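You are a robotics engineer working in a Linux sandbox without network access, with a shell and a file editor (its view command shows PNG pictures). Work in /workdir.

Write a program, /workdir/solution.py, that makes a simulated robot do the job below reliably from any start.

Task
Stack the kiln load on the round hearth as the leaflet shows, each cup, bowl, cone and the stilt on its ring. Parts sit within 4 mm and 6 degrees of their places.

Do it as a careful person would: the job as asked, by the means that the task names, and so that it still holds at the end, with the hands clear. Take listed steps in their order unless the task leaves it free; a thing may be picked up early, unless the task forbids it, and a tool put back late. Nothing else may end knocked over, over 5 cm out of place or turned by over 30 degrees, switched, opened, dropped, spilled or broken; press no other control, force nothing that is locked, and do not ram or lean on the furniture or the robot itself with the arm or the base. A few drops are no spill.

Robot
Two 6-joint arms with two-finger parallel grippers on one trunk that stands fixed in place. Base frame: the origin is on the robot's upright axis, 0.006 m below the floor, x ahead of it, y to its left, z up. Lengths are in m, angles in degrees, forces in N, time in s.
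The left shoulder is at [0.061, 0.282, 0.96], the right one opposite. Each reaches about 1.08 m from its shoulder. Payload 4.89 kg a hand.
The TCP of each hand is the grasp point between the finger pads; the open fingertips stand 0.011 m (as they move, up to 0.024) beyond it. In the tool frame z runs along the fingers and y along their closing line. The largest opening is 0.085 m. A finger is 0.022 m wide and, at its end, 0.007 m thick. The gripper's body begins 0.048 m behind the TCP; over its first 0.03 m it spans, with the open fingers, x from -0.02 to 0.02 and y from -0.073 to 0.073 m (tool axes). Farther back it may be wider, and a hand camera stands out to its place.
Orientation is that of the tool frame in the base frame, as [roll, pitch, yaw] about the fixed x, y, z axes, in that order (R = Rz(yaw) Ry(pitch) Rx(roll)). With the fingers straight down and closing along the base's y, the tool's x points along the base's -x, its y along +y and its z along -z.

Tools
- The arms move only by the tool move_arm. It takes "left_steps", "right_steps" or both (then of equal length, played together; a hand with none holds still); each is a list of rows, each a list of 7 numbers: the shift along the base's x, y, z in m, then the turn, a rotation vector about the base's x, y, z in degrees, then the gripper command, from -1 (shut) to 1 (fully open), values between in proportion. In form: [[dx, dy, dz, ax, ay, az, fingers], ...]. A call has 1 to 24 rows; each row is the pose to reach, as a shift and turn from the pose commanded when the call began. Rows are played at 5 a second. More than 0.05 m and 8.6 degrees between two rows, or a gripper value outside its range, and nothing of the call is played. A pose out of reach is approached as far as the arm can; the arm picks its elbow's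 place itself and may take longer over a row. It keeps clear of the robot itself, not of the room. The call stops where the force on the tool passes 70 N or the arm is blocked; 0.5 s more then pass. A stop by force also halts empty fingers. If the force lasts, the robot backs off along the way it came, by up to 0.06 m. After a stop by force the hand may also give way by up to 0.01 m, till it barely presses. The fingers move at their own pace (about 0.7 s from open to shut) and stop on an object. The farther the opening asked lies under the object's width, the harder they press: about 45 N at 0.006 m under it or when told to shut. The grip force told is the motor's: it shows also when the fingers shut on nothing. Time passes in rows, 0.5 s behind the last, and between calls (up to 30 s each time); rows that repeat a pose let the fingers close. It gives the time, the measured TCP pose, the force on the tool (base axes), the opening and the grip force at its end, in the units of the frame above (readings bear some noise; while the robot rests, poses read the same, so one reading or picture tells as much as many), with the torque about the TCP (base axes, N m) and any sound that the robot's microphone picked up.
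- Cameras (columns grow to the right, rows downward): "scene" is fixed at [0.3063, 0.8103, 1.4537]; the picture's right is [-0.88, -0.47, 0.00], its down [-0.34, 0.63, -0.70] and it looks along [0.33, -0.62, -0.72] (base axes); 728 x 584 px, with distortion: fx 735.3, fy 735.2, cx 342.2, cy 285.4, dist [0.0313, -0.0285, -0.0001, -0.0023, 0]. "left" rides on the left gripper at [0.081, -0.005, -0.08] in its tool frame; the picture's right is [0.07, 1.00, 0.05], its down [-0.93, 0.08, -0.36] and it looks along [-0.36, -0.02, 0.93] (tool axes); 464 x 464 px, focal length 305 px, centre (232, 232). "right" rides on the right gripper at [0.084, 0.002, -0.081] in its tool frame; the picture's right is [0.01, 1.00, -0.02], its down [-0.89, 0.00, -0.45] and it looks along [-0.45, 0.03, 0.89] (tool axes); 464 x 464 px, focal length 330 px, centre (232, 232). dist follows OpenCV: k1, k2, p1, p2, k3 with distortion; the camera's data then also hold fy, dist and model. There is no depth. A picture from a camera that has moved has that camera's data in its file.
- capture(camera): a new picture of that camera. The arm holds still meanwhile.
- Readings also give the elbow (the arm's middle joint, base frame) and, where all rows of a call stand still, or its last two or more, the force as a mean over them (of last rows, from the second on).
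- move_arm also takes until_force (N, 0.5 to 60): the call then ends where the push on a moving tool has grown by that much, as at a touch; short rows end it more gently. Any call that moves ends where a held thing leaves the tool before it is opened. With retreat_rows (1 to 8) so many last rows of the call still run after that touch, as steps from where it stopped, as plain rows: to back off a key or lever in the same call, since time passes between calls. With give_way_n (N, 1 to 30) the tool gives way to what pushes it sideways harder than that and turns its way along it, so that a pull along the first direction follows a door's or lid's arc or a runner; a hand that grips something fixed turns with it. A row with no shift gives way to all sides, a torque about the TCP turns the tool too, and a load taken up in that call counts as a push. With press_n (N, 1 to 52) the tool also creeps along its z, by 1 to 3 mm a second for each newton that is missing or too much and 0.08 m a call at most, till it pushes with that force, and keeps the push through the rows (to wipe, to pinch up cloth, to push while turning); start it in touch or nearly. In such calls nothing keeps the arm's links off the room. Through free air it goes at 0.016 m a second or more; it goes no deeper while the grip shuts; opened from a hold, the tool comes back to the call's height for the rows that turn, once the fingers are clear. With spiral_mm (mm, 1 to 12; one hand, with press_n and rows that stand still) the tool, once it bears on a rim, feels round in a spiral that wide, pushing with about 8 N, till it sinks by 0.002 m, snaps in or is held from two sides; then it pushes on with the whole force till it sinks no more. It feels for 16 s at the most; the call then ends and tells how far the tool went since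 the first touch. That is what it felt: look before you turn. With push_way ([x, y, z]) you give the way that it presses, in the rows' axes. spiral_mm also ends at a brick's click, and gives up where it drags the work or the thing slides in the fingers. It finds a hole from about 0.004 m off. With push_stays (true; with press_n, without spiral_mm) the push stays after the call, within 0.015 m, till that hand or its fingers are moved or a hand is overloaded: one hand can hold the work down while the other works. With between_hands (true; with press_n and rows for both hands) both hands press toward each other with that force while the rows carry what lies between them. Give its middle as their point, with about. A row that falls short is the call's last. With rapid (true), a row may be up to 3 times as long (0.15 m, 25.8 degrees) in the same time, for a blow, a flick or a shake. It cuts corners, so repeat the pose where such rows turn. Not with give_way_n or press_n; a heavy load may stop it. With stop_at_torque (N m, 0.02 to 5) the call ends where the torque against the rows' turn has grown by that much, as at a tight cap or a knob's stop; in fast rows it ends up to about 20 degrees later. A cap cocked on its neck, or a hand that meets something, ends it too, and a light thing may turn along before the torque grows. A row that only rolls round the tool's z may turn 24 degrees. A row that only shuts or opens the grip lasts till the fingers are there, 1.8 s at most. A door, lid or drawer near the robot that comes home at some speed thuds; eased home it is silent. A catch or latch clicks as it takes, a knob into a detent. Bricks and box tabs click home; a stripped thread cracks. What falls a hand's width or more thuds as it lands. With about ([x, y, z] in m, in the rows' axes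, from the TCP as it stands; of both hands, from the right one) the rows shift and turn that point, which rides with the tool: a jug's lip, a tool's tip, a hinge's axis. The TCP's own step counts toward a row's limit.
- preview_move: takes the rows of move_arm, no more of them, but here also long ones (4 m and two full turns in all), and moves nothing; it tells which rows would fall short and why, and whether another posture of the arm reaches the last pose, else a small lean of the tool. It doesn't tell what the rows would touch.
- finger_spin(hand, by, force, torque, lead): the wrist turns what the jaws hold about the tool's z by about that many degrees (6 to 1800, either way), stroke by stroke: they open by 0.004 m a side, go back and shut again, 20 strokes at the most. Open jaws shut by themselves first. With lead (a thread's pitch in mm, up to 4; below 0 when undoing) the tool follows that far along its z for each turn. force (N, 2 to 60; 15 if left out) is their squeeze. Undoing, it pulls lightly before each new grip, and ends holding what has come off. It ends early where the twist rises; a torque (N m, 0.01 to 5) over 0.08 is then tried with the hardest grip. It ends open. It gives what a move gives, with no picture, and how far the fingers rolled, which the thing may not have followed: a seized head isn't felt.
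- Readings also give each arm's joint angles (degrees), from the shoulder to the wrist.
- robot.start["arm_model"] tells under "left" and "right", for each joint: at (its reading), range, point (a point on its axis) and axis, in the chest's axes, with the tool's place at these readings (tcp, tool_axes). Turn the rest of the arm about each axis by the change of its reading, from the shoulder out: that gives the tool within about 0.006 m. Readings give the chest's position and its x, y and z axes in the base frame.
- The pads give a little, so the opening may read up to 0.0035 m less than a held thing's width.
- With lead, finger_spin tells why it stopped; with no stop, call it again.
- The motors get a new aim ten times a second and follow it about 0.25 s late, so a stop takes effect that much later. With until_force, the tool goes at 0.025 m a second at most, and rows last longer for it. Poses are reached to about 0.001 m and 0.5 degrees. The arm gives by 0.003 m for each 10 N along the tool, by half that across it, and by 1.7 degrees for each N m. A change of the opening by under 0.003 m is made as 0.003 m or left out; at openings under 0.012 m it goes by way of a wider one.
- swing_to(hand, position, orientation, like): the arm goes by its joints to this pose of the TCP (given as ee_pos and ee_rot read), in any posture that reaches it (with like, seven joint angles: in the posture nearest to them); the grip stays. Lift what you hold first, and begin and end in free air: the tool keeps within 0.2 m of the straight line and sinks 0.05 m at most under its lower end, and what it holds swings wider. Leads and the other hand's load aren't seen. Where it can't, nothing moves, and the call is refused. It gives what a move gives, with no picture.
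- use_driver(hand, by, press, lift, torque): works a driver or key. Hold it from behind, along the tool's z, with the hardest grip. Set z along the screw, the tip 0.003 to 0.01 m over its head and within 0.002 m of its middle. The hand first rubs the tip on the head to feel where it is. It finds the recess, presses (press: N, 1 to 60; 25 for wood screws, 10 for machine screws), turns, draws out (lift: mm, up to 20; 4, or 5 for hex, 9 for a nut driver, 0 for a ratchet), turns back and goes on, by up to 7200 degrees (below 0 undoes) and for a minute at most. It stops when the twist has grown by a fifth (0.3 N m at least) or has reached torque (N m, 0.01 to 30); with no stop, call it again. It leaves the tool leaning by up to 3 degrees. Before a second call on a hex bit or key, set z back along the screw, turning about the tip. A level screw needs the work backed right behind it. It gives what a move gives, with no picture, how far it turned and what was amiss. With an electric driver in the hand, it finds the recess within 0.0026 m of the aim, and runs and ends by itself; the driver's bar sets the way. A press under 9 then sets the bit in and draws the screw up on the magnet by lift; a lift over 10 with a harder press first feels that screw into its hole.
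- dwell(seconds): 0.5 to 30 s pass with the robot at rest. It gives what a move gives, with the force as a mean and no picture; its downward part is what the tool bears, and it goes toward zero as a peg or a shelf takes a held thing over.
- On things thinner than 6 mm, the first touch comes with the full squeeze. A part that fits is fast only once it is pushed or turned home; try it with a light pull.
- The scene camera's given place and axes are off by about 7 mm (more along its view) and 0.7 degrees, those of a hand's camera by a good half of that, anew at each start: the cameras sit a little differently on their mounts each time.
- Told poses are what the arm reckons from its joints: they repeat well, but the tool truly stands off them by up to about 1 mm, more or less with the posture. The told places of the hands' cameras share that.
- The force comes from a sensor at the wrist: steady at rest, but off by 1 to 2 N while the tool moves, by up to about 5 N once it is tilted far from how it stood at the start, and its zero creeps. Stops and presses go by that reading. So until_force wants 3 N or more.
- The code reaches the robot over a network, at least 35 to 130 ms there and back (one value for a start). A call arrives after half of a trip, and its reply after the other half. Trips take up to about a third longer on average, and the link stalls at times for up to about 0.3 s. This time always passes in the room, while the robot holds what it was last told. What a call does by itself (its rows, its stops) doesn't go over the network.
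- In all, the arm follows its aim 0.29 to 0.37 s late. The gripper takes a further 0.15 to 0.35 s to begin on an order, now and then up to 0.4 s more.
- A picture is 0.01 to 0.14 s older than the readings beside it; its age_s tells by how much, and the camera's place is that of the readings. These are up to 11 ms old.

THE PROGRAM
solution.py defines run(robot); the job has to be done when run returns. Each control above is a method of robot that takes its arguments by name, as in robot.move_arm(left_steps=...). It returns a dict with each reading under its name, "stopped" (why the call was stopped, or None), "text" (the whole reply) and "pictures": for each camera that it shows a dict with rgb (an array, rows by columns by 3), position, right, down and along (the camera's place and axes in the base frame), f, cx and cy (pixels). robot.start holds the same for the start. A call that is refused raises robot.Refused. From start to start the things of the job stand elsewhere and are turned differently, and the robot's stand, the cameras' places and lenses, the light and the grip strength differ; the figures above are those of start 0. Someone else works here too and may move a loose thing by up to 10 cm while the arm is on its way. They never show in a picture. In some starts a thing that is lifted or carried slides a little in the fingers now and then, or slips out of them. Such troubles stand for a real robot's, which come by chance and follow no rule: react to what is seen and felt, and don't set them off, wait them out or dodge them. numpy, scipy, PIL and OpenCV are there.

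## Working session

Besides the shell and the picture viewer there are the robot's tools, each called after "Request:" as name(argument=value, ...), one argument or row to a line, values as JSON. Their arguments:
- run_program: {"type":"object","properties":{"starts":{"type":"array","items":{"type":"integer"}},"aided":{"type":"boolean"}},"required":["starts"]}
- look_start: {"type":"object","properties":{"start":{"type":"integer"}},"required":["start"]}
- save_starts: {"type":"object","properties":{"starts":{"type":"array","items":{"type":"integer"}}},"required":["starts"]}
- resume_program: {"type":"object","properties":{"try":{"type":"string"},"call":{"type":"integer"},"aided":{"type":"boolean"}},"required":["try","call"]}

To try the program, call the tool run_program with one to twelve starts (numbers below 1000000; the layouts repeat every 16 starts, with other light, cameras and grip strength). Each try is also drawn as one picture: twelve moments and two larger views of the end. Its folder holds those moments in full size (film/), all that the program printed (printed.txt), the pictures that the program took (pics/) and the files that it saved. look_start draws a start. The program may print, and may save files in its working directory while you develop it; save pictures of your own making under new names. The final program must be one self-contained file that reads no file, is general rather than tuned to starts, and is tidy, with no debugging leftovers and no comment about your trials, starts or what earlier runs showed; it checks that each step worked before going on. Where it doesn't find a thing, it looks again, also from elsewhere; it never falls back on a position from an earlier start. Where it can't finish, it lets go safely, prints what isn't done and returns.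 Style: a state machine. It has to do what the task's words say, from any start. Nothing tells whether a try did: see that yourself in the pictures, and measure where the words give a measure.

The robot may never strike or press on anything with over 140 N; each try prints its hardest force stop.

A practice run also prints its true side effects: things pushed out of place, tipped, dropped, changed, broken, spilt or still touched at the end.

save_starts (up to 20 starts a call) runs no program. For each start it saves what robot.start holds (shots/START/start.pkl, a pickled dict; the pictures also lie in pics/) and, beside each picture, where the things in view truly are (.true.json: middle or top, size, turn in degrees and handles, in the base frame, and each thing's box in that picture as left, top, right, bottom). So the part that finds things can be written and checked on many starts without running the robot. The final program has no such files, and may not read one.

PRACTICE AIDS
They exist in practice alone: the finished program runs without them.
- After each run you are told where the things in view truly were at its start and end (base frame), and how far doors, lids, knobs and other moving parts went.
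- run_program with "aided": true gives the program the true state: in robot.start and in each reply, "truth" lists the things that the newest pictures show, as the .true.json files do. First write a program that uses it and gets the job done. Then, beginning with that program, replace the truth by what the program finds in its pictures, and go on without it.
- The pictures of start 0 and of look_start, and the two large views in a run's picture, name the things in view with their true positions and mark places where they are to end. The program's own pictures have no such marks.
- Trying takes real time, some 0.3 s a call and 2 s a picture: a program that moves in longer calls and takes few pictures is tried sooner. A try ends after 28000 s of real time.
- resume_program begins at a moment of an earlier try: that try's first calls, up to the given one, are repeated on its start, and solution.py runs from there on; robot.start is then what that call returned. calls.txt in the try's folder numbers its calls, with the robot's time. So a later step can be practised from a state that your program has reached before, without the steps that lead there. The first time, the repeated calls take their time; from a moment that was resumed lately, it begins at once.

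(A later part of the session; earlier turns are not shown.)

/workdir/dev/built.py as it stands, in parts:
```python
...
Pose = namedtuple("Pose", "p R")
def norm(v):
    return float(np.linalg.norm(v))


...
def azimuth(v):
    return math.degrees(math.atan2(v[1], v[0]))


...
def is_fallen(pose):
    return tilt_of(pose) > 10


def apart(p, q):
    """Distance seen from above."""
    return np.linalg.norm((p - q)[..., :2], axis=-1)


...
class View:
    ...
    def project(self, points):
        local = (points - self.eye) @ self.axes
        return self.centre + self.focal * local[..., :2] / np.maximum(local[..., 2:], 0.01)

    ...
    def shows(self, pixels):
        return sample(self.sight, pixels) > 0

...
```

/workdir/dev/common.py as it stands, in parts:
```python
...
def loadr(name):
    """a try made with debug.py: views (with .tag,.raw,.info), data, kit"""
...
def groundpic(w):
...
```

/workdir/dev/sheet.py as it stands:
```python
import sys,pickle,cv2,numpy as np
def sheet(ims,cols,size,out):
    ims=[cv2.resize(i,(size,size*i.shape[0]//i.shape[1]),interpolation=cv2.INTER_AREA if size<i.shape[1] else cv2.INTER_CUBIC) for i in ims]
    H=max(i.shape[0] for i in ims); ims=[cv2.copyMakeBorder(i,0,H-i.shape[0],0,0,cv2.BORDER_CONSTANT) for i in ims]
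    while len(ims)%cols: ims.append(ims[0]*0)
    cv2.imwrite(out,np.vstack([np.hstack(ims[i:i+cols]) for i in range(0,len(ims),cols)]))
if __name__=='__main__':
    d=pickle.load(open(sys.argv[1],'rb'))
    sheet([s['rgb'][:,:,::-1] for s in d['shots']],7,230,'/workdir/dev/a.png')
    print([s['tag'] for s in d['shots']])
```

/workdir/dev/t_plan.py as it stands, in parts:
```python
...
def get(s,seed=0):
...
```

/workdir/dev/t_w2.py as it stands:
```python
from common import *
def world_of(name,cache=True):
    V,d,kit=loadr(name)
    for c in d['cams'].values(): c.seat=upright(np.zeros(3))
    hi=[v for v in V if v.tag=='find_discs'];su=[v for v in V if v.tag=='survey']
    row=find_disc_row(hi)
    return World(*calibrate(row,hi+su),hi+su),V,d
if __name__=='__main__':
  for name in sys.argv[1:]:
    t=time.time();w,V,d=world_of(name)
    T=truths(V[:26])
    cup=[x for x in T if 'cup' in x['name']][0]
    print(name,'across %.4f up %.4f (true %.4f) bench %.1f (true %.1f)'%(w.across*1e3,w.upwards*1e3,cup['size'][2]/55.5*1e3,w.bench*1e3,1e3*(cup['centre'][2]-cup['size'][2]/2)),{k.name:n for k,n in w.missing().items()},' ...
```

```bash
cd /workdir; cat dev/p6*.py; cat dev/debug.py
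```

```text
# --------------------------------------------------------------------------
# The job
# --------------------------------------------------------------------------

class State(Enum):
    FIND_DISCS = auto()
    SURVEY = auto()
    CHOOSE = auto()
    SEARCH = auto()
    APPROACH = auto()
    GRASP = auto()
    SET_DOWN = auto()
    CHECK = auto()
    INSPECT_LEVEL = auto()
    APPROACH_SHELF = auto()
    GRASP_SHELF = auto()
    LAY_SHELF = auto()
    CHECK_SHELF = auto()
    RETURN_SHELF = auto()
    RECOVER = auto()
    FINISH = auto()
    DONE = auto()


def misplacement(part, place):
    """Shift seen from above, and turn, of a part against its place."""
    period = part.kind.period
    twist = abs(wrap(yaw_of(part.pose) - yaw_of(place), period)) if period else 0.0
    return apart(part.pose.p, place.p), max(twist, tilt_of(part.pose))


def tool_for(load, goal, near):
    """The tool pose, close to a planned one, that brings the load to its goal."""
    R = turn_onto(near.R @ load.pose.R[:, 2], goal.R[:, 2]) @ near.R
    if load.kind.period:
        twist = azimuth(goal.R.T @ R @ load.pose.R[:, 0])
        R = turn(-wrap(twist, load.kind.period) * goal.R[:, 2]) @ R
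    return Pose(goal.p - R @ load.pose.p, R)


class Job:
    """The state machine. Each state's method does one step, checks it and names the next state."""

    MOST_SETBACKS, MOST_ATTEMPTS, MOST_DETOURS, MOST_PICTURES = 30, 6, 24, 420

    def __init__(self, robot):
        self.robot = robot
        self.arms = {hand: Arm(robot, hand) for hand in HANDS}
        self.cameras = {hand: Camera() for hand in HANDS}
        self.planner = Planner(self.arms)
        self.world = None
        self.views, self.row = [], None
        self.move = self.load = self.watch = self.watch_drift = None
        self.unfound = Counter()
        self.rounds = Counter()

    def run(self):
        state = State.FIND_DISCS
        while state is not State.DONE:
            try:
                state = getattr(self, state.name.lower())()
            except (Setback, self.robot.Refused, np.linalg.LinAlgError) as trouble:
                print(f"{state.name}: {trouble}")
                self.rounds["setbacks"] += 1
                excess = self.rounds["setbacks"] - self.MOST_SETBACKS
                state = State.RECOVER if excess < 1 else State.FINISH if excess < 3 else State.DONE
        self.report()

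    def report(self):
        if self.world is None:
            print("Not done: the hearth and the shelves were not found, so nothing is stacked.")
        elif self.world.open_slots:
            counts = Counter(map(str, self.world.open_slots))
            print("Not done:", ", ".join(f"{count} x {name}" for name, count in counts.items()))
        else:
            print("The kiln load is stacked.")

    # ---- Moving and looking

    @property
    def arm(self):
        return self.arms[self.move.hand]

    @staticmethod
    def go(arm, *path, **options):
        """Follow a path. An arm that ends off its goal without touching anything corrects once."""
        there = arm.move(*path, **options)
        if not there and not arm.stopped and norm(arm.force) < 12:
            there = arm.move(path[-1], **{**options, "pace": 0.1})
        if not there:
            raise Setback(arm.stopped.split(";")[0] if arm.stopped else f"the {arm.hand} arm fell short")

    def rise(self, arm, load=None):
        above = self.planner.raised(arm, arm.pose, load, arm.flipped)
        if above.p[2] > arm.pose.p[2] + 0.002:
            self.go(arm, above, pace=0.4)

    def travel(self, arm, goal, load=None):
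        self.go(arm, *self.planner.route(arm, goal, load), pace=0.6 if load else 1.0)

    def change_posture(self, arm, flipped):
        if arm.flipped != flipped:
            side = SIDE[arm.hand]
            place = np.array([0.66, 0.44 * side, max(1.05, self.world.bench + 0.36)])
            poses = {False: Pose(place, tool_axes(-45 * side, 30)),
                     True: Pose(place, tool_axes(15 * side, 65, 90 * side))}
            self.travel(arm, poses[arm.flipped])
            arm.swing(poses[flipped], flipped)
            if arm.flipped != flipped:
                raise Setback(f"the {arm.hand} arm did not change its posture")

    def rest(self, arm):
        if norm(arm.pose.p - rest_pose(arm.hand).p) > 0.03:
            self.change_posture(arm, False)
            self.travel(arm, rest_pose(arm.hand))

    def use(self, hand, flipped=False):
        """Ready an arm for work; the other one goes out of its way."""
        self.rest(self.arms[OTHER[hand]])
        self.change_posture(self.arms[hand], flipped)
        return self.arms[hand]

    def look(self, arm):
        self.rounds["pictures"] += 1
        picture = self.robot.capture(camera=arm.hand)["pictures"][arm.hand]
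        return View(picture, self.cameras[arm.hand], arm.pose, arm.width)

    def look_from(self, viewpoints):
        views = []
        for hand, tool in filter(None, viewpoints):
            arm = self.use(hand)
            self.rise(arm)
            arm.opening = FULL_OPENING
            self.travel(arm, tool)
            views.append(self.look(arm))
        return views

    # ---- Finding things

    def find_discs(self):
        """Look over the bench from high up for the hearth between its two shelves."""
        reaches = (0.8, 0.68, 0.92)
        if self.rounds["overviews"] == len(reaches):
            return State.FINISH
        x = reaches[self.rounds["overviews"]]
        self.rounds["overviews"] += 1
        for hand in HANDS:
            views = self.look_from(self.planner.viewpoint(np.array([x, y * SIDE[hand], 0.73]), 0.52, [hand])
                                   for y in (0.4, 0.2, 0.0))
            self.cameras[hand].learn_felt(views)
            self.views += views
        self.row = find_disc_row(self.views)
        return State.SURVEY if self.row else State.FIND_DISCS

    def survey(self):
        """See a shelf from all round with each camera to calibrate it, and look over all parts."""
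        viewpoint, hearth = self.planner.viewpoint, self.row[1]
        leftward = heading(azimuth(self.row[2] - self.row[0]))
        front = np.cross(UP, leftward)
        for hand, shelf in (("right", self.row[0]), ("left", self.row[2])):
            spots = [hearth + SIDE[hand] * aside * leftward + ahead * front - 0.03 * UP
                     for aside, ahead in ((0.08, 0.19), (0.25, 0.2), (0.42, 0.19), (0.45, 0.0))]
            around = [((10,), (55, 45)), ((10,), (25, 35)), ((80, 60, 40), (25, 15)),
                      ((170,), (0, -10, -20)), ((260, 280, 300), (20, 30))]
            self.views += self.look_from([
                viewpoint(hearth, 0.28, [hand]), *(viewpoint(spot, 0.34, [hand]) for spot in spots),
                *(viewpoint(shelf, 0.26, [hand], *way) or viewpoint(hearth, 0.26, [hand], *way) for way in around)])
        calibration = calibrate(self.row, self.views)
        if calibration is None:
            return State.FIND_DISCS
        self.world = self.planner.world = World(*calibration, self.views)
        self.views = []
        return State.CHOOSE

    def search(self):
        """Look for missing parts: first where they went astray, then over the whole bench."""
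        world = self.world
        self.rounds["searches"] += 1
        step = 0.05 * heading(90 + 50 * self.rounds["searches"])
        places = [world.ground.middle + aside * world.rightward + behind * world.back
                  for aside, behind in product((-0.42, -0.2, 0.0, 0.2, 0.42), (-0.21, 0.02))]
        place = places[0]
        for _ in range(16):
            if world.leads:
                place = np.append(world.leads[0][:2], world.bench)
            elif places and world.missing() - self.unfound:
                place = places.pop(int(apart(np.array(places), place).argmin()))
            else:
                break
            if apart(place, world.hearth.pose.p) < world.hearth.kind.radius:
                place[2] = world.discs[-1].pose.p[2]
            world.take_stock(self.look_from(self.planner.any_viewpoint(place + side * step) for side in (-1, 1)),
                             thorough=True)
            world.leads = [lead for lead in world.leads if apart(lead, place) > 0.08]
        world.leads, self.unfound = [], world.missing()
        return State.CHOOSE

    def choose(self):
        """Decide on the next move."""
        world = self.world
        for slot in world.ready_slots:
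            for part in [part for part in world.loose if part.kind is slot.kind and world.on_stack(part)]:
                self.accept(slot, part)
        self.rounds["detours"] += 1
        if (not world.open_slots or self.rounds["detours"] > self.MOST_DETOURS
                or self.rounds["pictures"] > self.MOST_PICTURES):
            return State.FINISH
        slot = world.open_slots[0]
        self.unfound &= world.missing()
        if slot.searches < 2 and all(part.kind is not slot.kind for part in world.loose):
            slot.searches += 1
            del self.unfound[slot.kind]
        if world.missing() - self.unfound:
            return State.SEARCH
        world.leads, self.move = [], None
        if not world.uncovered and self.rounds["detours"] < 10:
            self.move = self.planner.fetch_out()
        self.move = self.move or self.planner.next_move(slot)
        if self.move is None and slot.searches < 2:
            slot.searches += 1
            world.leads = [part.middle for part in world.loose if part.kind is slot.kind or world.on_stack(part)]
            return State.SEARCH
        if self.move is None or slot.attempts >= self.MOST_ATTEMPTS:
            return State.FINISH
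        return State.INSPECT_LEVEL if isinstance(self.move.part.kind, Disc) else State.APPROACH

    def unchanged(self, views):
        """Take stock; whether all loose parts are still where the move was planned for."""
        before = {part: part.pose for part in self.world.loose}
        self.world.take_stock(views)
        return set(before) == set(self.world.loose) and all(
            apart(part.pose.p, pose.p) < 0.005 and norm(turn_between(pose.R, part.pose.R)) < 15
            for part, pose in before.items())

    # ---- Holding and setting down

    @property
    def holding(self):
        return bool(self.load) and self.arm.width > self.load.kind.width - 0.0045 and self.arm.squeeze > 8

    def check_hold(self):
        if not self.holding:
            raise Setback(f"the {self.load.kind.name} is not in the fingers")

    def take_hold(self):
        arm, part = self.arm, self.move.part
        self.load = Part(part.kind, compose(inverse(arm.pose), part.pose))
        self.world.loose.remove(part)
        arm.set_opening(part.kind.width - 0.007 if part.kind.width > 0.015 else 0)
        self.check_hold()

    def let_go(self, play, pose):
        """Open the fingers a little; the load is a loose part again, expected at a pose."""
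        part = self.move.part
        self.arm.set_opening(part.kind.width + 2 * play)
        part.pose, self.load = pose, None
        self.world.loose.append(part)

    def lower(self, seat, beyond=0.01):
        """Sink gently until the load bears. Returns how far above its seat the tool stopped."""
        arm = self.arm
        heights = np.arange(arm.pose.p[2] - seat.p[2], -beyond, -0.001)
        arm.play([shifted(seat, UP * height) for height in heights], until_force=4)
        self.check_hold()
        if not arm.stopped:
            raise Setback(f"nothing bears the {self.load.kind.name}")
        return arm.pose.p[2] - seat.p[2]

    def thread(self, seat, depth):
        """Lower the load over pins that enter it by a depth; where it catches, feel around."""
        for offset in [np.zeros(3), *polygon(0.0015, 0, 4), *polygon(0.003, 0, 6, first=45)]:
            self.go(self.arm, shifted(seat, offset + UP * (depth + 0.004)), pace=0.1, until_force=8)
            if self.lower(shifted(seat, offset)) < 0.004:
                return
            self.go(self.arm, at_height(self.arm.pose, seat.p[2] + depth + 0.004), pace=0.1)
        raise Setback(f"the {self.load.kind.name} does not go over its pins")

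    def accept(self, slot, part):
        """Count a part as stacked if it sits well enough; the more tries, the less strictly."""
        place = self.world.place_of(slot)
        shift, twist = misplacement(part, place)
        allowed = (0.0023, 3.5) if slot.attempts < 3 else (0.0035, 5.0)
        if shift < allowed[0] and twist < allowed[1] and abs(part.pose.p[2] - place.p[2]) < 0.004:
            self.world.loose.remove(part)
            part.pose = upright(part.pose.p, yaw_of(part.pose))
            slot.part, self.rounds["detours"] = part, 0

    # ---- Small parts

    def approach(self):
        """Go over the part, see that it and its neighbours are where they were, and reach for it."""
        arm, move, part = self.use(self.move.hand), self.move, self.move.part
        grip = compose(inverse(part.pose), move.take.tool)
        lookout = move.hand, self.planner.raised(arm, move.take.tool)
        if not arm.faces(lookout[1], part.middle):
            lookout = self.planner.any_viewpoint(part.middle, [move.hand]) or lookout
        if not self.unchanged(self.look_from([lookout])):
            return State.CHOOSE
        arm.opening = open_width(part.kind)
        tool = compose(part.pose, grip)
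        self.travel(arm, tool)
        clear = part.top + 0.008 - placed(finger_points(arm.opening), tool)[:, 2].min()
        self.go(arm, shifted(tool, UP * clear), pace=0.4, until_force=8)
        seen = self.world.look_for(part, [self.look(arm)], 0.004, share=0.4)
        if seen and seen.quality < FAIR_FIT:
            self.world.lose(part)
            return State.SEARCH
        part.pose = seen.pose if seen else part.pose
        tool = compose(part.pose, grip)
        self.go(arm, shifted(tool, UP * clear), tool, pace=0.1, until_force=6)
        return State.GRASP

    def grasp(self):
        """Close the fingers and carry the part to above its goal."""
        self.take_hold()
        if self.world.on_stack(self.move.part):
            self.rise(self.arm, self.load)
        self.travel(self.arm, tool_for(self.load, self.move.goal, self.move.put.tool), self.load)
        self.check_hold()
        return State.SET_DOWN

    def set_down(self):
        """Lower the part until it bears, and let go. It may have slid down in the fingers."""
        arm, move, load = self.arm, self.move, self.load
        goal = move.goal
        if move.slot:
            move.slot.attempts += 1
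            goal = shifted(goal, self.world.drift(self.look(arm).without([placed(load.corners, arm.pose)])))
        seat = tool_for(load, goal, move.put.tool)
        depth = PEG_LENGTH * self.world.upwards if move.slot and "prop" in load.kind.name else 0.0
        self.go(arm, at_height(seat, arm.pose.p[2]), pace=0.3)
        if arm.move(shifted(seat, UP * (depth + 0.014)), pace=0.3, until_force=7) or not arm.stopped:
            self.thread(seat, depth) if depth else self.lower(seat)
        elif move.slot:
            raise Setback(f"the {load.kind.name} meets something above its place")
        self.check_hold()
        self.let_go(FINGER_PLAY - 0.001, goal)
        return State.CHECK

    def check(self):
        """Rise and measure where the part stands. One that was laid down may roll, and is sought."""
        arm, part, world = self.arm, self.move.part, self.world
        self.rise(arm)
        lookout = not arm.faces(arm.pose, part.middle) and self.planner.any_viewpoint(part.middle, [arm.hand])
        view, = self.look_from([lookout or (arm.hand, arm.pose)])
        seen = world.look_for(part, [view], 0.012, share=0.4)
        if is_fallen(part.pose) or seen is None or seen.quality < part.kind.sure - 0.15:
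            world.lose(part)
            return State.SEARCH
        part.pose = shifted(seen.pose, -world.drift(view)) if self.move.slot else seen.pose
        return State.CHOOSE

    # ---- Shelves

    def inspect_level(self):
        """Before a level is covered, see all of it from where the other hand will watch."""
        world, move = self.world, self.move
        holder = np.vstack([move.put.body + [0, 0, rise, 0] for rise in (0, 0.06)])
        watches = (self.planner.viewpoint(move.goal.p + 0.03 * UP, distance, [OTHER[move.hand]], (15, 45, 75),
                                          beside=holder) for distance in (0.27, 0.32, 0.37))
        self.watch = first_of(watches)
        if self.watch is None:
            self.planner.mishaps.append(move.put.tool)
            return State.CHOOSE
        view, = self.look_from([self.watch])
        self.watch_drift = world.drift(view)
        self.rounds[move.slot] += 1
        for part in world.uncovered if self.rounds[move.slot] < 3 else []:
            seen = world.look_for(part, [view])
            if seen and (seen.quality < FAIR_FIT or apart(seen.pose.p - self.watch_drift, part.pose.p) > 0.003):
                world.lose(part)
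        return State.APPROACH_SHELF if world.open_slots[0] is move.slot else State.SEARCH

    def approach_shelf(self):
        """See that the shelf and the parts along the hand's way in are where they were."""
        world, move, shelf = self.world, self.move, self.move.part
        views = self.look_from([self.planner.any_viewpoint(move.take.tool.p, [move.hand])
                                or self.planner.any_viewpoint(shelf.pose.p)])
        unchanged = self.unchanged(views)
        seen = world.look_for(shelf, views, 0.02, share=0.4)
        if seen is None or seen.quality < GOOD_FIT:
            world.lose(shelf)
            return State.SEARCH
        tool = compose(seen.pose, compose(inverse(shelf.pose), move.take.tool))
        shelf.pose, self.move = seen.pose, move._replace(take=move.take._replace(tool=tool))
        return State.GRASP_SHELF if unchanged and apart(tool.p, move.take.tool.p) < 0.005 else State.CHOOSE

    def grasp_shelf(self):
        """Pinch the rim, lift the shelf level and carry it to above the pins."""
        move = self.move
        arm, tool = self.use(move.hand, flipped=True), move.take.tool
        arm.opening = SHELF_ENTRY_OPENING
        self.travel(arm, backed(tool))
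        self.go(arm, backed(tool), tool, pace=0.1, until_force=8)
        self.take_hold()
        self.go(arm, *shelf_lift(tool), pace=0.25)
        self.check_hold()
        self.load.pose = compose(inverse(move.put.tool), move.goal)
        self.travel(arm, move.put.tool, self.load)
        self.check_hold()
        return State.LAY_SHELF

    def see_shelf(self, pose, radius):
        """The pose of the shelf at the holding hand, as the watching hand sees it."""
        kind, arm = self.move.part.kind, self.arm
        view = self.look(self.arms[self.watch[0]]).without(
            [placed(block, arm.pose) for block in finger_blocks(arm.width)])
        poses = [Pose(pose.p, turn(UP * yaw) @ pose.R) for yaw in range(-21, 22, 3)]
        poses = best_poses(kind, poses, lattice(radius, 0.0015), [view], count=2)
        seen = best_fit(kind, poses, [view], freedoms(np.eye(3), np.eye(3)))
        seen = fit(kind, seen.pose, [view], freedoms(np.eye(3), np.eye(3)))
        if seen.quality < GOOD_FIT:
            raise Setback("the shelf is not seen over the stack")
        return shifted(seen.pose, -self.watch_drift)

    def lay_shelf(self):
        """With the other hand watching, bring the holes over the pins and lower the shelf."""
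        world, arm, move = self.world, self.arm, self.move
        self.travel(self.arms[self.watch[0]], self.watch[1])
        move.slot.attempts += 1
        props = [slot for slot in world.slots if slot.level == move.slot.level and "prop" in slot.kind.name]
        goal = shifted(move.goal, np.mean([slot.part.pose.p - world.place_of(slot).p for slot in props], axis=0))
        depth = PIN_LENGTH * world.upwards
        for _ in range(4):
            self.load.pose = compose(inverse(arm.pose), self.see_shelf(compose(arm.pose, self.load.pose), 0.03))
            seat = tool_for(self.load, goal, move.put.tool)
            ready = shifted(seat, UP * (depth + 0.006))
            if norm(ready.p - arm.pose.p) < 0.002 and norm(turn_between(ready.R, arm.pose.R)) < 1:
                break
            self.go(arm, at_height(seat, max(arm.pose.p[2], ready.p[2])), ready, pace=0.2)
        self.thread(seat, depth)
        self.go(arm, shifted(arm.pose, UP * SHELF_RELEASE_RISE), pace=0.1)
        self.let_go(SHELF_PLAY, goal)
        return State.CHECK_SHELF

    def check_shelf(self):
        """Draw the hand back and see how the shelf lies. Missing parts may have been under it."""
        arm, move = self.arm, self.move
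        self.go(arm, shifted(arm.pose, -SHELF_RETREAT * heading(azimuth(arm.pose.R[:, 2]))), pace=0.1)
        move.part.pose = self.see_shelf(move.goal, 0.008)
        self.rest(self.arms[self.watch[0]])
        self.unfound.clear()
        self.world.leads.append(placed(placed(move.goal.p, inverse(move.put.tool)), move.take.tool))
        return State.CHOOSE

    def return_shelf(self):
        """Lay the held shelf back where it was taken from."""
        arm, move = self.arm, self.move
        self.rest(self.arms[OTHER[arm.hand]])
        way = shelf_lift(move.take.tool)[::-1]
        self.travel(arm, way[0], self.load)
        self.go(arm, *way[:2], pace=0.25)
        arm.move(way[2], move.take.tool, pace=0.1, until_force=12)
        self.let_go((SHELF_ENTRY_OPENING - move.part.kind.width) / 2, move.part.pose)
        self.go(arm, move.take.tool, backed(move.take.tool), pace=0.1)
        return State.CHOOSE

    # ---- Trouble and the end

    def recover(self):
        """After a setback, take back what is still held, or else free the hands and look around."""
        if self.world is None:
            return State.FIND_DISCS
        if self.move is None:
            return State.CHOOSE
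        world, arm, move = self.world, self.arm, self.move
        self.planner.mishaps.append(arm.pose)
        if self.holding and isinstance(move.part.kind, Disc):
            return State.RETURN_SHELF
        if self.holding:
            self.move = move._replace(goal=move.part.pose, slot=None, put=move.take)
            self.rise(arm, self.load)
            self.travel(arm, tool_for(self.load, move.part.pose, move.take.tool), self.load)
            return State.SET_DOWN
        if self.load:
            self.load = None
            arm.set_opening(max(arm.width, move.part.kind.width) + 2 * SHELF_PLAY)
            world.leads.append(arm.pose.p)
        elif move.part in world.loose:
            world.lose(move.part)
        world.leads.append(move.part.middle)
        if arm.flipped:
            self.go(arm, backed(arm.pose), pace=0.2)
        self.rise(arm)
        return State.SEARCH

    def finish(self):
        """Set down what is still held, and take the hands away."""
        if self.holding:
            arm = self.arm
            arm.move(at_height(arm.pose, self.world.bench), pace=0.1, until_force=8)
            self.let_go(FINGER_PLAY, compose(arm.pose, self.load.pose))
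            arm.move(backed(arm.pose), pace=0.2)
        for arm in sorted(self.arms.values(), key=lambda arm: -arm.pose.p[2]):
            self.rest(arm)
        return State.DONE


def run(robot):
    Job(robot).run()


# ---- development logging
import pickle, time, traceback, sys
_log = None; _shots = []; _t = [0.0]
def _w(*a):
    _log.write('%6.1f ' % _t[0] + ' '.join(str(x) for x in a) + '\n'); _log.flush()
def _mm(v): return str(np.round(np.asarray(v) * 1e3, 1).tolist()).replace(' ', '')
class _Robot:
    def __init__(s, r): s.r = r; s.start = r.start; s.Refused = r.Refused; s.n = 0; s.truth = None
    def __getattr__(s, n):
        def f(**k):
            s.n += 1
            o = getattr(s.r, n)(**k); _t[0] = o.get('t', _t[0]); s.truth = o.get('truth', s.truth)
            if n == 'capture': s.pic = o['pictures'][k['camera']]
            else:
                h = k.get('hand') or ('left' if 'left_steps' in k else 'right')
                _w('      #%d' % s.n, n, h[0], len(k.get(h + '_steps', [])), k.get('until_force', ''), _mm(o[h + '_ee_pos']), 'F', o[h + '_force'], 'w', o[h + '_width'], o[h + '_grasp_force'])
            for l in o['text'].split('\n'):
                if l and not l.startswith(('left_', 'right_', 'chest', 't:', 'taken')) and 'joints allow' not in l and 'truth' not in l: _w('   >>', l[:260])
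            return o
        return f
def _patch():
    def state(name):
        old = getattr(Job, name)
        def f(self):
            m = self.move
            _w(name.upper(), '' if m is None or name in ('choose',) else '%s %s %s' % (m.part.kind.name, m.hand, 'slot' if m.slot else 'PARK'))
            r = old(self)
            if name == 'survey' and self.world:
                w = self.world; _w('  world', _mm(w.hearth.pose.p), 'yaw %.1f' % yaw_of(w.hearth.pose), _mm([w.across * 100, w.upwards * 100, w.bench]), 'missing', {k.name: n for k, n in w.missing().items()})
            if name == 'choose' and self.move and r.name not in ('SEARCH', 'FINISH'):
                m = self.move; _w('  plan', m.part.kind.name, _mm(m.part.pose.p), 'tilt %.0f' % tilt_of(m.part.pose), '->', _mm(m.goal.p), 'lean %.0f %.0f cost %.1f' % (angle_between(m.take.tool.R[:, 2], -UP), angle_between(m.put.tool.R[:, 2], -UP), m.cost))
            return r
        setattr(Job, name, f)
    for s in State:
        if s.name != 'DONE': state(s.name.lower())
    look = Job.look
    def look2(self, arm):
        v = look(self, arm); p = dict(self.robot.pic); v.index = len(_shots)
        w = self.world
        p.update(hand=arm.hand, tag=[f.name for f in traceback.extract_stack() if f.name.upper() in State.__members__][-1], tool=tuple(arm.pose), width=arm.width, truth=self.robot.truth, call=self.robot.n,
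                 load=self.load and (self.load.kind.name, tuple(self.load.pose)), part=self.move and (self.move.part.kind.name, tuple(self.move.part.pose)),
                 stacked=w and [(q.kind.name, tuple(q.pose)) for q in w.stacked], loose=w and [(q.kind.name, tuple(q.pose)) for q in w.loose])
        _shots.append(p); _w('    pic', v.index, '#%d' % self.robot.n); return v
    Job.look = look2
    lf = World.look_for
    def lf2(self, part, views, *a, **k):
        r = lf(self, part, views, *a, **k); who = sys._getframe(1).f_code.co_name
        if who not in ('take_stock', 'newcomers', 'confirm', '<listcomp>') or (r and (r.quality < 0.66 or norm(r.pose.p - part.pose.p) > 0.003 if who == 'confirm' else r.quality > part.kind.sure - 0.03)):
            _w('    look_for', who, part.kind.name, _mm(part.pose.p), r and 'q%.2f d%s yaw%.1f' % (r.quality, _mm(r.pose.p - part.pose.p), wrap(yaw_of(r.pose) - yaw_of(part.pose))))
        return r
    World.look_for = lf2
    ft = fit
    def fit2(kind, pose, views, *a, **k):
        r = ft(kind, pose, views, *a, **k); who = sys._getframe(1).f_code.co_name
        if who in ('drift', 'set_down', 'see_shelf', 'see_load'): _w('    fit', who, kind.name, 'q%.2f' % r.quality, _mm(r.pose.p - pose.p), np.round(turn_between(pose.R, r.pose.R), 1), *([_mm(r.pose.p), 'tilt %.1f yaw %.1f' % (tilt_of(r.pose), yaw_of(r.pose))] if who == 'see_shelf' else []))
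        return r
    globals()['fit'] = fit2
    ad = World.admit
    def ad2(self, *a):
        b = list(self.loose); ad(self, *a)
        if len(b) > 2 or len(self.stacked) > 1:
            for p in self.loose:
                if p not in b: _w('   >> FOUND', p.kind.name, _mm(p.middle), 't%.0f' % tilt_of(p.pose))
    World.admit = ad2
    ls = World.lose
    def ls2(self, p): _w('   >> LOST', p.kind.name, _mm(p.middle)); ls(self, p)
    World.lose = ls2
    lo = Job.lower
    def lo2(self, *a, **k):
        r = lo(self, *a, **k); _w('    lowered', _mm(r)); return r
    Job.lower = lo2
    ac = Job.accept
    def ac2(self, slot, part):
        e = misplacement(part, self.world.place_of(slot)); ac(self, slot, part)
        if e[0] < 0.03: _w('  accept', slot, slot.part is part, '%.1fmm %.1fdeg' % (e[0] * 1e3, e[1]), _mm(part.pose.p))
    Job.accept = ac2
def run(robot):
    global _log
    _log = open('log.txt', 'w'); _patch(); t0 = time.time()
    job = Job(_Robot(robot))
    try: job.run()
    except Exception: _w(traceback.format_exc()); print(traceback.format_exc()[-600:])
    w = job.world
    pickle.dump(dict(shots=_shots, seat={h: tuple(c.seat) for h, c in job.cameras.items()}, felt={h: c.felt for h, c in job.cameras.items()},
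                     world=w and dict(across=w.across, upwards=w.upwards, hearth=tuple(w.hearth.pose), bench=w.bench, stands=w.stands, slots=[(s.kind.name, s.level, tuple(s.offset), s.part and tuple(s.part.pose)) for s in w.slots])), open('data.pkl', 'wb'))
    print('calls', job.robot.n, 'pics', len(_shots), 'real %.0f s' % (time.time() - t0))
```

```bash
cd /workdir/dev; cat common.py t_why2.py t_plan.py t_mkw.py ed.py summ.py; cat t_slide.py
```

```text
import sys,pickle,glob,json,time
sys.path.insert(0,'/workdir/dev')
src=''.join(open(f).read() for f in sorted(glob.glob('/workdir/dev/p[0-9]_*.py')))
import os
if open('/workdir/dev/built.py').read()!=src:
    open('/tmp/built%d.py'%os.getpid(),'w').write(src);os.system('mv /tmp/built%d.py /workdir/dev/built.py'%os.getpid())
from built import *
from sheet import sheet
np.set_printoptions(precision=4,suppress=True,linewidth=200)
RUNS={0:'004',**{s:'005' for s in (1,2,3,4,8,10,12,14)}}
def load(s,run=None):
    d=pickle.load(open(f'/workdir/runs/{run or RUNS[s]}_start{s}/data.pkl','rb'))
    cams={h:Camera() for h in HANDS}
    V=[]
    for p in d['shots']:
        v=View(p,cams[p['hand']],Pose(*p['tool']),p['width']);v.tag=p['tag'];v.raw=p['rgb'];V.append(v)
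    for c in cams.values(): c.learn_felt([v for v in V if v.camera is c])
    return V,d['truth'],cams
def overlay(v,items,zoom=None,size=464):
    px=[v.project(outline(k,p,v)[0]) for k,p in items]
    if zoom: c=(px[0].max(0)+px[0].min(0))/2;z=size/np.ptp(px[0],axis=0).max()/zoom
    else: c=np.array([232,232]);z=size/464
    im=cv2.warpAffine(v.raw[:,:,::-1].copy(),np.array([[z,0,size/2-z*c[0]],[0,z,size/2-z*c[1]]]),(size,size),flags=cv2.INTER_CUBIC)
    for q in (np.vstack(px) if px else []): cv2.circle(im,tuple(np.round((q-c)*z+size/2).astype(int).tolist()),1 if zoom else 0,(255,0,255),-1)
    return im
def loadc(s,run=None):
    V,T,cams=load(s,run);c=pickle.load(open(f'/workdir/dev/cal{s}.pkl','rb'))
    for h in HANDS: cams[h].seat=Pose(*c['seat'][h])
    discs=[Pose(*d) for d in c['discs']]
    return V,T,discs,build_kit(c['ac'],c['sz']),discs[1].p[2]-30*c['sz'],c
def feet_of(discs,tz):
    feet=discs[1].p*[1,1,0]+UP*tz+lattice(0.62,0.004);back=np.cross(unit(discs[2].p-discs[0].p),UP)
    feet=feet[np.abs((feet-discs[1].p)@back+.07)<.3]
    for d in discs: feet=feet[apart(feet,d.p)>.08]
    return feet
def loadr(name):
    """a try made with debug.py: views (with .tag,.raw,.info), data, kit"""
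    d=pickle.load(open(glob.glob(f'/workdir/runs/{name}/data.pkl')[0],'rb'))
    cams={h:Camera() for h in HANDS}
    for h in HANDS: cams[h].seat=Pose(*d['seat'][h]);cams[h].felt=d['felt'][h]
    V=[]
    for p in d['shots']:
        v=View(p,cams[p['hand']],Pose(*p['tool']),p['width']);v.tag=p['tag'];v.raw=p['rgb'];v.info=p;V.append(v)
    w=d['world'];d['cams']=cams
    return V,d,w and build_kit(w['across'],w['upwards'])
def truths(V):
    T={}
    for v in V:
        for t in v.info['truth'] or []: T[(t['name'],tuple(np.round(t['centre'],2)))]=t
    return list(T.values())
def groundpic(w):
    g=w.ground;im=np.full(g.distance.shape+(3,),255,np.uint8)
    def px(p): return np.round((p-g.middle)[...,:2]/g.CELL+g.HALF).astype(int)
    q=px(g.standing_room);im[q[:,1],q[:,0]]=(170,220,170)
    im[g.distance<0]=(80,80,200)
    q=px(g.parking_room);im[q[:,1],q[:,0]]=0
    for p in w.loose+w.stacked: cv2.circle(im,tuple(px(p.middle).tolist()),int(p.kind.radius/g.CELL),(200,0,0),1)
    return np.ascontiguousarray(im.transpose(1,0,2)[::-1,::-1])
from t_plan import *
def at(name,i):
    V,d,kit=loadr(name);s=int(name.split('start')[1])%16;w,P=get(s);info=V[i].info
    off=w.hearth.pose.p-d['world']['hearth'][0]
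    w.loose=[Part(w.kit[n],shifted(Pose(*p),off)) for n,p in info['loose']]
    st=[Part(w.kit[n],shifted(Pose(*p),off)) for n,p in info['stacked'][1:]]
    for sl in w.slots:
        sl.part=first_of(p for p in st if p.kind is sl.kind)
        if sl.part: st.remove(sl.part)
    return w,P
def why(P,part,pose):
    w=P.world;out={}
    others=[o for o in w.stacked+w.loose if o is not part]
    for (key,tool,c),arm in product(P.grips(part,pose),P.arms.values()):
        q=built.joints_for(arm.hand,tool);r=[]
        if q is None: r=['ik']
        else:
            b=built.arm_body(arm,tool,q,open_width(part.kind))
            low=b[:,2]-b[:,3]-w.bench
            if low.min()<0.002: r.append('low%d(%d)'%(low.argmin()-len(b),low.min()*1e3))
            if w.ground.foreign_gap(b)<0.003: r.append('foreign')
            if cramped(b): r.append('cramp')
            r+=[o.kind.name[:4] for o in others if column_gaps(b,np.array(o.columns())).min()<0.004]
            if built.joints_for(arm.hand,P.raised(arm,tool)) is None: r.append('ikup')
            if gap_between(b[b[:,3]>0],P.resting[OTHER[arm.hand]])<0.04: r.append('arm')
        if r!=['ik']: out.setdefault((key[0],round(math.degrees(math.asin(tool.R[2,0])),-1)),set()).add(arm.hand[0]+':'+(','.join(r) or 'OK'))
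    for k in sorted(out):
        if abs(k[0]) in (25,35,55,65,85,105): print('     ',k,' '.join(sorted(out[k]))[:110])
if __name__=='__main__':
  for n in ('012_start10','012_start18'):
    w,P=at(n,-1)
    for p in w.loose:
        if is_fallen(p.pose):
            T=P.takes(p,p.pose,set());sp=P.handy_spots(p,{h for h,_ in T})
            print(n,p.kind.name,p.middle,azimuth(p.pose.R[:,2]),len(T),len(sp),np.round(sp,2)[:,:2].tolist() if sp else '');why(P,p,p.pose)
            t=time.time();m=P.stand_up(p,set());print(m and (m.goal.p,tilt_of(m.goal),[b.kind.name for b in m.take.blockers]),time.time()-t)
from t_mk import *
import built
def get(s,seed=0):
    w,arms=pickle.load(open(f'/workdir/dev/W/{s}.pkl','rb'))
    off=np.zeros(3)
    if seed:
        r=np.random.default_rng(seed*100+s);off=r.uniform(-1,1,3)*[.025,.05,.02]
        w.hearth.pose=upright(w.hearth.pose.p,r.uniform(0,120));w.slots=w.lay_out()
        for p in w.loose: p.pose=upright(p.pose.p,r.uniform(0,360))
    built.shoulder=lambda h:np.array([0.06,0.42*SIDE[h],0.96])+off
    if w.missing(): w.loose.append(Part(w.kit['stilt'],upright([.8978,-.2711,w.bench],27.6+seed*37)))
    P=Planner(arms);P.world=w;return w,P
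def play(w,P,until=None):
    out=[]
    for n in range(40):
        if not w.open_slots or (until and until(w)): break
        sl=w.open_slots[0];m=(P.fetch_out() if not w.uncovered else None) or P.next_move(sl)
        if m is None: out.append('FAIL '+str(sl));break
        if not m.slot or m.cost>2.5 or m.part.kind.name=='shelf': out.append('%s%s:%s%d/%.1f'%('' if m.slot else 'PARK-',m.part.kind.name[:4],m.hand[0],round(angle_between(m.take.tool.R[:,2],-UP)),m.cost))
        m.part.pose=m.goal
        if m.slot: w.loose.remove(m.part);sl.part=m.part
    return out
if __name__=='__main__':
  for seed in eval(sys.argv[1]):
    for s in ([int(a) for a in sys.argv[2:]] or [s for s in range(16) if s!=14]):
        w,P=get(s,seed);t0=time.time();out=play(w,P)
        print(seed,s,'%.0fs'%(time.time()-t0),' '.join(out),flush=True)
from t_mk import *
import t_mk
for name in sys.argv[1:]:
    w,V,d=world_of(name);s=int(name.split('start')[1])%16
    arms={h:t_mk.FA(h,[v for v in V if v.info['hand']==h][0]) for h in HANDS}
    pickle.dump((w,arms),open(f'W/{s}.pkl','wb'));print(s,w.hearth.pose.p,round(w.bench,3),azimuth(w.back),{k.name:n for k,n in w.missing().items()},flush=True)
    del w,V,d
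def sub(f,pairs):
    p=open('/workdir/dev/'+f).read()
    for a,b in pairs:
        assert p.count(a)==1,(f,p.count(a),a)
        p=p.replace(a,b)
    open('/workdir/dev/'+f,'w').write(p)
def cut(f,a,b,new):
    p=open('/workdir/dev/'+f).read()
    i=p.index(a);j=p.index(b,i) if b else len(p)
    open('/workdir/dev/'+f,'w').write(p[:i]+new+p[j:])
import sys,re,glob
def summ(d,full):
    L=open(d+'/log.txt').read().split('\n');rows=[];cur=None
    for l in L:
        t,s=l[:6],l[7:].strip()
        if s.startswith('plan'):
            m=re.match(r'plan (.*?) \[.*tilt (\d+).*lean (\d+) (\d+) cost (.*)',s);cur=[t,m[1],'L'+m[3],'c'+m[5]]+(['!tilt'+m[2]] if int(m[2])>5 else []);rows.append(cur)
        elif s.startswith('world'): rows.append([t,s]+(['!'] if '{}' not in s else []))
        elif s.startswith(('SEARCH','RECOVER','Traceback')): cur=[t,'!'+s[:9]];rows.append(cur)
        elif s.startswith('>>') and 'as much as was asked' not in s:
            if cur is None: cur=[t];rows.append(cur)
            cur.append('!'+s[3:110])
        elif cur is None: continue
        elif s.startswith(('APPROACH ','APPROACH_SHELF')): cur.append(s.split()[-2][0]+('' if s.endswith('slot') else ' PARK'))
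        elif s.startswith('look_for') and not s.startswith(('look_for newc','look_for take','look_for <')):
            m=re.search(r'q([\d.]+) d(\S+)',s);who=s.split()[1]
            if who=='inspect_level': cur.append('i'+(m[1][1:] if m else '-'))
            else: cur.append(who[:3]+(':'+s.split()[2] if who in('take_stock','newcomers','confirm') else '')+(m[1][1:] if m and m[1]<'1' else '1' if m else '-'))
        elif s.startswith(('fit set_down','fit see_load')): cur.append('hand'+re.sub(r' +',' ',s[s.index(' q')+2:]))
        elif s.startswith('lowered'): cur.append(('!' if float(s.split()[1])>3 or float(s.split()[1])<-3 else '')+'low'+s.split()[1])
        elif s.startswith('accept'): m=re.search(r'(True|False) (\S+) (\S+)',s);cur.append(('OK ' if m[1]=='True' else '!NO ')+m[2]+' '+m[3])
    print('==',d,len(rows),'rows')
    for r in rows:
        s=' '.join(r)
        if full or '!' in s or 'OK' not in s and 'PARK' not in s and 'world' not in s: print(s[:420])
full='-a' in sys.argv
for a in sys.argv[1:]:
    if a!='-a':
        for d in sorted(glob.glob('/workdir/runs/'+a+('' if 'start' in a else '_*'))): summ(d,full)
from common import *
for name in sys.argv[1:]:
  for f in sorted(glob.glob(f'/workdir/runs/{name}*/data.pkl')):
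    d=pickle.load(open(f,'rb'));w=d['world']
    if not w: continue
    kit=build_kit(w['across'],w['upwards']);out=[]
    for i,p in enumerate(d['shots']):
        if p['tag'] =="set_down" and p['load'] and p['truth']:
            k=kit[p['load'][0]];T=Pose(*p['tool']);P=compose(T,Pose(*p['load'][1]));m=placed(k.middle if k.name!='shelf' else -UP*k.height/2,P)
            c=[t for t in p['truth'] if k.name.split()[-1] in t['name']]
            if not c: out.append(f'{k.name}?');continue
            t=min(c,key=lambda t:norm(t['centre']-m));e=(t['centre']-m)*1e3
            if norm(e)>40: out.append(f'{k.name}??');continue
            if norm(e)>2.8 or abs(t.get('tilt',0)-tilt_of(P))>1.5: out.append(f'[{i} {k.name} {np.round(e@T.R,1)} tilt {t.get("tilt")} vs {tilt_of(P):.0f}]')
            else: out.append('.')
    print(f.split('/')[-2],' '.join(out))
```

```bash
cd /workdir/dev; export OMP_NUM_THREADS=1; cat t_why.py t_mk.py; python3 t_mkw.py 012_start14; sed -i 's/\[s for s in range(16) if s!=14\]/range(16)/' t_plan.py; (python3 t_plan.py "[1]" 2 10; python3 t_plan.py "[3]" 11) & python3 t_plan.py "[2]" 2 7 12; wait
```

```text
from t_plan import *
def why(P,part,pose,putting):
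    w=P.world;out={}
    others=[o for o in w.stacked+w.loose if o is not part]
    for (key,tool,c),arm in product(P.grips(part,pose,None,[90] if putting else SHELF_LEANS),P.arms.values()):
        if key[1]%12: continue
        path=[tool,backed(tool)]+([] if putting else shelf_lift(tool));r=set()
        for i,T in enumerate(path):
            q=built.joints_for(arm.hand,T,True)
            if q is None:
                q=built.joints_for(arm.hand,T,True,200);r.add('far%d'%i if q is None else 'lim%d%s'%(i,q.round().astype(int)));break
            b=built.arm_body(arm,T,q,.017 if putting else .038)
            low=b[:,2]-b[:,3]-w.bench
            if low.min()<0.002: r.add('low%d'%(low.argmin()-len(b)))
            if w.ground.foreign_gap(b)<0.003: r.add('foreign')
            r|={o.kind.name[:4] for o in others if column_gaps(b,np.array(o.columns())).min()<0.003}
            if gap_between(b[b[:,3]>0],P.resting[OTHER[arm.hand]])<0.04: r.add('arm')
        if 'far0' not in r and not any(x.startswith('low') for x in r): out.setdefault((arm.hand,key[0],round(azimuth(tool.R[:,2])),key[1]),[]).append('%d:'%round(angle_between(tool.R[:,2],-UP))+(','.join(sorted(r)) or 'OK'))
    for k in sorted(out):
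        if not all('lim0' in x for x in out[k]): print('  ',k,' '.join(out[k])[:150])
s=int(sys.argv[1]);w,P=get(s,int(sys.argv[2]));print(play(w,P));sl=w.open_slots[0]
S=[p for p in w.loose if p.kind is sl.kind]
print('put');why(P,S[0],w.place_of(sl),True)
for p in S: print(p.pose.p);why(P,p,p.pose,False)
from t_w2 import *
class FA:
    def __init__(s,h,v):
        s.hand=h;s.mount=compose(inverse(v.tool),v.told)
def cached(s):
    w,arms=pickle.load(open(f'/workdir/dev/w{s}.pkl','rb'));P=Planner(arms);P.world=w;return w,P
if __name__=='__main__':
  import t_mk
  for s in sys.argv[1:]:
    w,V,d=world_of(f'010_start{s}')
    arms={h:t_mk.FA(h,[v for v in V if v.info['hand']==h][0]) for h in HANDS}
    G=[v for v in V if v.tag=='grasp'];C=[v for v in V if v.tag=='choose']
    for pair in list(zip(G[::2],G[1::2]))+list(zip(C,C[1:]))[5:7]:
        w.take_stock(list(pair),True)
    w.survey=[];pickle.dump((w,arms),open(f'w{s}.pkl','wb'))
    print(s,[(p.kind.name,round(tilt_of(p.pose))) for p in w.loose if is_fallen(p.pose)],flush=True)
    del w,V,G,C,d,pair
14 [ 0.7675 -0.0599  0.7604] 0.733 -42.45149459045917 {}
1 2 13s shel:r56/6.5 shel:r68/1.3 FAIL pot over the upper shelf
2 2 14s shel:r62/5.2 shel:r68/1.3 FAIL pot over the upper shelf
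2 7 12s shel:l68/2.5 FAIL shelf over the lower shelf
1 10 16s shel:l56/5.3 FAIL shelf over the lower shelf
3 11 12s shel:r68/1.9 cone:r25/3.3 shel:l68/0.6 FAIL stilt over the upper shelf
2 12 15s PARK-shor:r25/0.0 shel:r68/1.5 FAIL shelf over the lower shelf
```

```bash
cd /workdir/dev; export OMP_NUM_THREADS=1; cat > t_maps.py <<'E'
from t_plan import *
ims=[]
for s in range(16):
    w,P=get(s);im=groundpic(w)[60:290,20:330].copy();cv2.putText(im,'%d h%s b%.2f'%(s,np.round(w.hearth.pose.p[:2],2),w.bench),(3,14),0,.45,(0,0,0));ims.append(im)
    print(s,w.hearth.pose.p,round(azimuth(w.back)),'stand h',round(w.stands[0][3]-w.bench,3),[round(apart(np.array(st[:2]),w.hearth.pose.p[:2]),3) for st in w.stands],round(w.across*1e3,3),round(w.upwards*1e3,3))
cv2.imwrite('a.png',np.vstack([np.hstack(ims[i:i+4]) for i in range(0,16,4)]))
E
python3 t_maps.py
```

```text
0 [0.8644 0.129  0.7073] 6 stand h 0.035 [np.float64(0.225), np.float64(0.314)] 1.116 1.002
1 [0.8745 0.0641 0.7929] 12 stand h 0.038 [np.float64(0.31), np.float64(0.281)] 1.093 1.141
2 [ 0.922  -0.0643  0.7478] 3 stand h 0.033 [np.float64(0.207), np.float64(0.213)] 0.96 0.885
3 [ 0.8751 -0.2273  0.7284] -6 stand h 0.033 [np.float64(0.228), np.float64(0.218)] 0.984 0.995
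4 [ 0.8694 -0.2067  0.8316] -10 stand h 0.038 [np.float64(0.34), np.float64(0.247)] 1.091 1.038
5 [0.9288 0.1802 0.7194] 18 stand h 0.035 [np.float64(0.246), np.float64(0.225)] 1.077 0.953
6 [ 0.8085 -0.131   0.7474] -16 stand h 0.033 [np.float64(0.277), np.float64(0.227)] 0.998 0.875
7 [0.901  0.1061 0.7476] 8 stand h 0.034 [np.float64(0.233), np.float64(0.271)] 0.971 0.895
8 [ 0.8468 -0.1625  0.7435] -10 stand h 0.033 [np.float64(0.252), np.float64(0.275)] 1.018 0.999
9 [0.9156 0.1465 0.6739] 10 stand h 0.033 [np.float64(0.289), np.float64(0.214)] 1.024 0.893
10 [ 0.901  -0.033   0.6716] -1 stand h 0.034 [np.float64(0.254), np.float64(0.233)] 0.922 0.946
11 [ 0.9393 -0.1112  0.779 ] -7 stand h 0.037 [np.float64(0.252), np.float64(0.276)] 1.189 1.034
12 [ 0.9174 -0.3145  0.7511] -14 stand h 0.037 [np.float64(0.242), np.float64(0.31)] 1.154 1.053
13 [ 0.8881 -0.0321  0.81  ] 2 stand h 0.039 [np.float64(0.251), np.float64(0.302)] 1.076 1.037
14 [ 0.7675 -0.0599  0.7604] -42 stand h 0.033 [np.float64(0.218), np.float64(0.213)] 1.041 0.909
15 [ 0.8336 -0.1468  0.7947] -13 stand h 0.038 [np.float64(0.323), np.float64(0.226)] 1.113 1.025
```

View /workdir/dev/a.png

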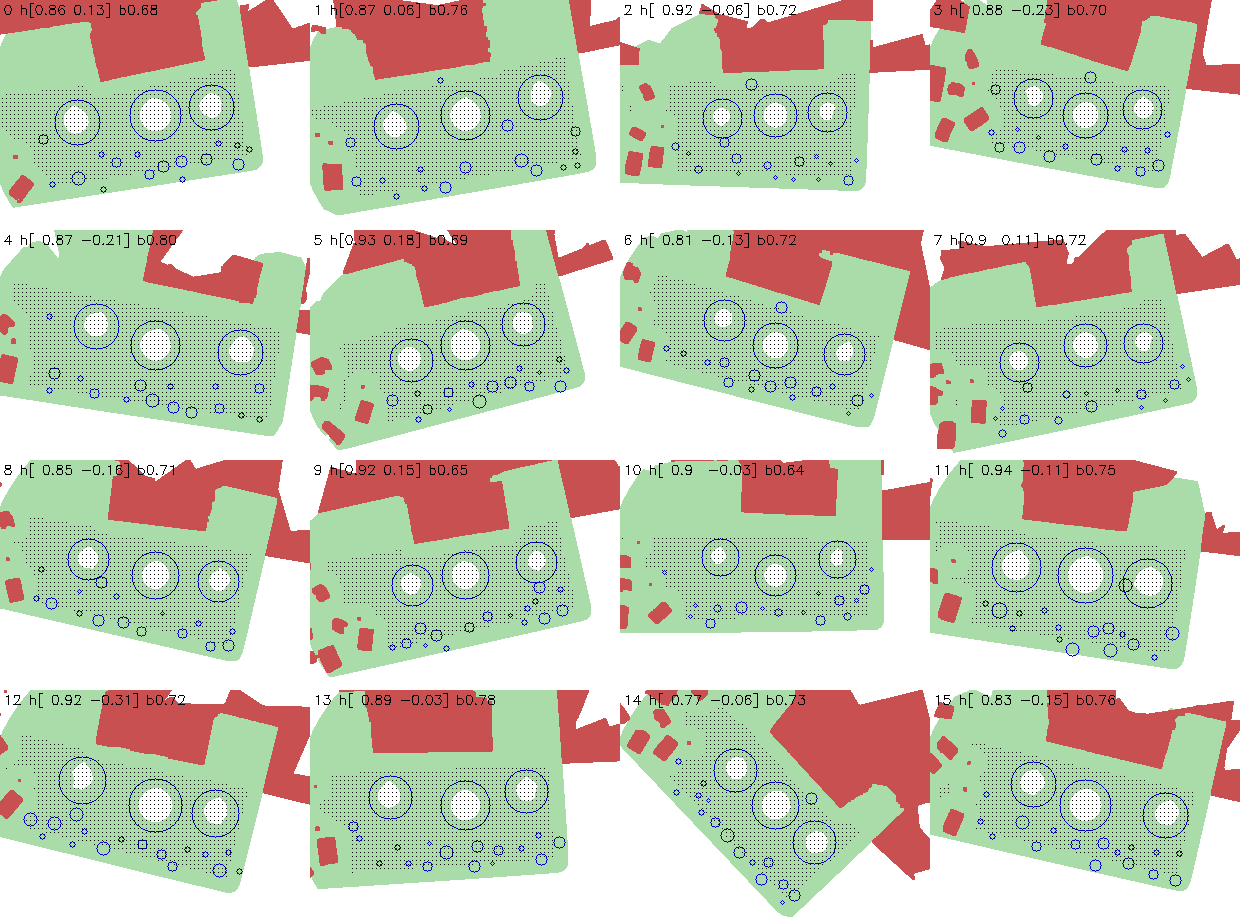

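```bash
cd /workdir; ls runs/012_start18 runs/012_start18/film | head -40
```

```text
runs/012_start18:
calls.txt
data.pkl
film
film.png
log.txt
pics
printed.txt
solution.py

runs/012_start18/film:
00_0s.png
01_21s.png
02_39s.png
03_53s.png
04_78s.png
05_132s.png
06_157s.png
07_204s.png
08_242s.png
09_272s.png
10_325s.png
11_373s.png
```

```bash
cd /workdir/dev; export OMP_NUM_THREADS=1; cat > t_sp2.py <<'E'
from common import *
ims=[]
for name,pt in (('012_start18',[0.794,0.35]),('012_start10',None)):
    V,d,kit=loadr(name);b=d['world']['bench']
    if pt is None: pt=[Pose(*p).p[:2] for n,p in V[-1].info['loose'] if n=='cup' and is_fallen(Pose(*p))][0]
    p=np.array([*pt,b]);c=[v for v in V if v.shows(v.project(p[None]))[0] and norm(v.project(p[None])[0]-232)<170]
    for v in [c[1],c[len(c)//2],c[-2],c[-1]]:
        q=v.project(p[None])[0];z=2.0*norm(v.eye-p)/0.33
        ims.append(cv2.warpAffine(v.raw[:,:,::-1].copy(),np.array([[z,0,200-z*q[0]],[0,z,200-z*q[1]]]),(400,400),flags=cv2.INTER_CUBIC))
    del V
cv2.imwrite('a.png',np.vstack([np.hstack(ims[i:i+4]) for i in range(0,8,4)]))
E
python3 t_sp2.py
```

```text
(no output)
```

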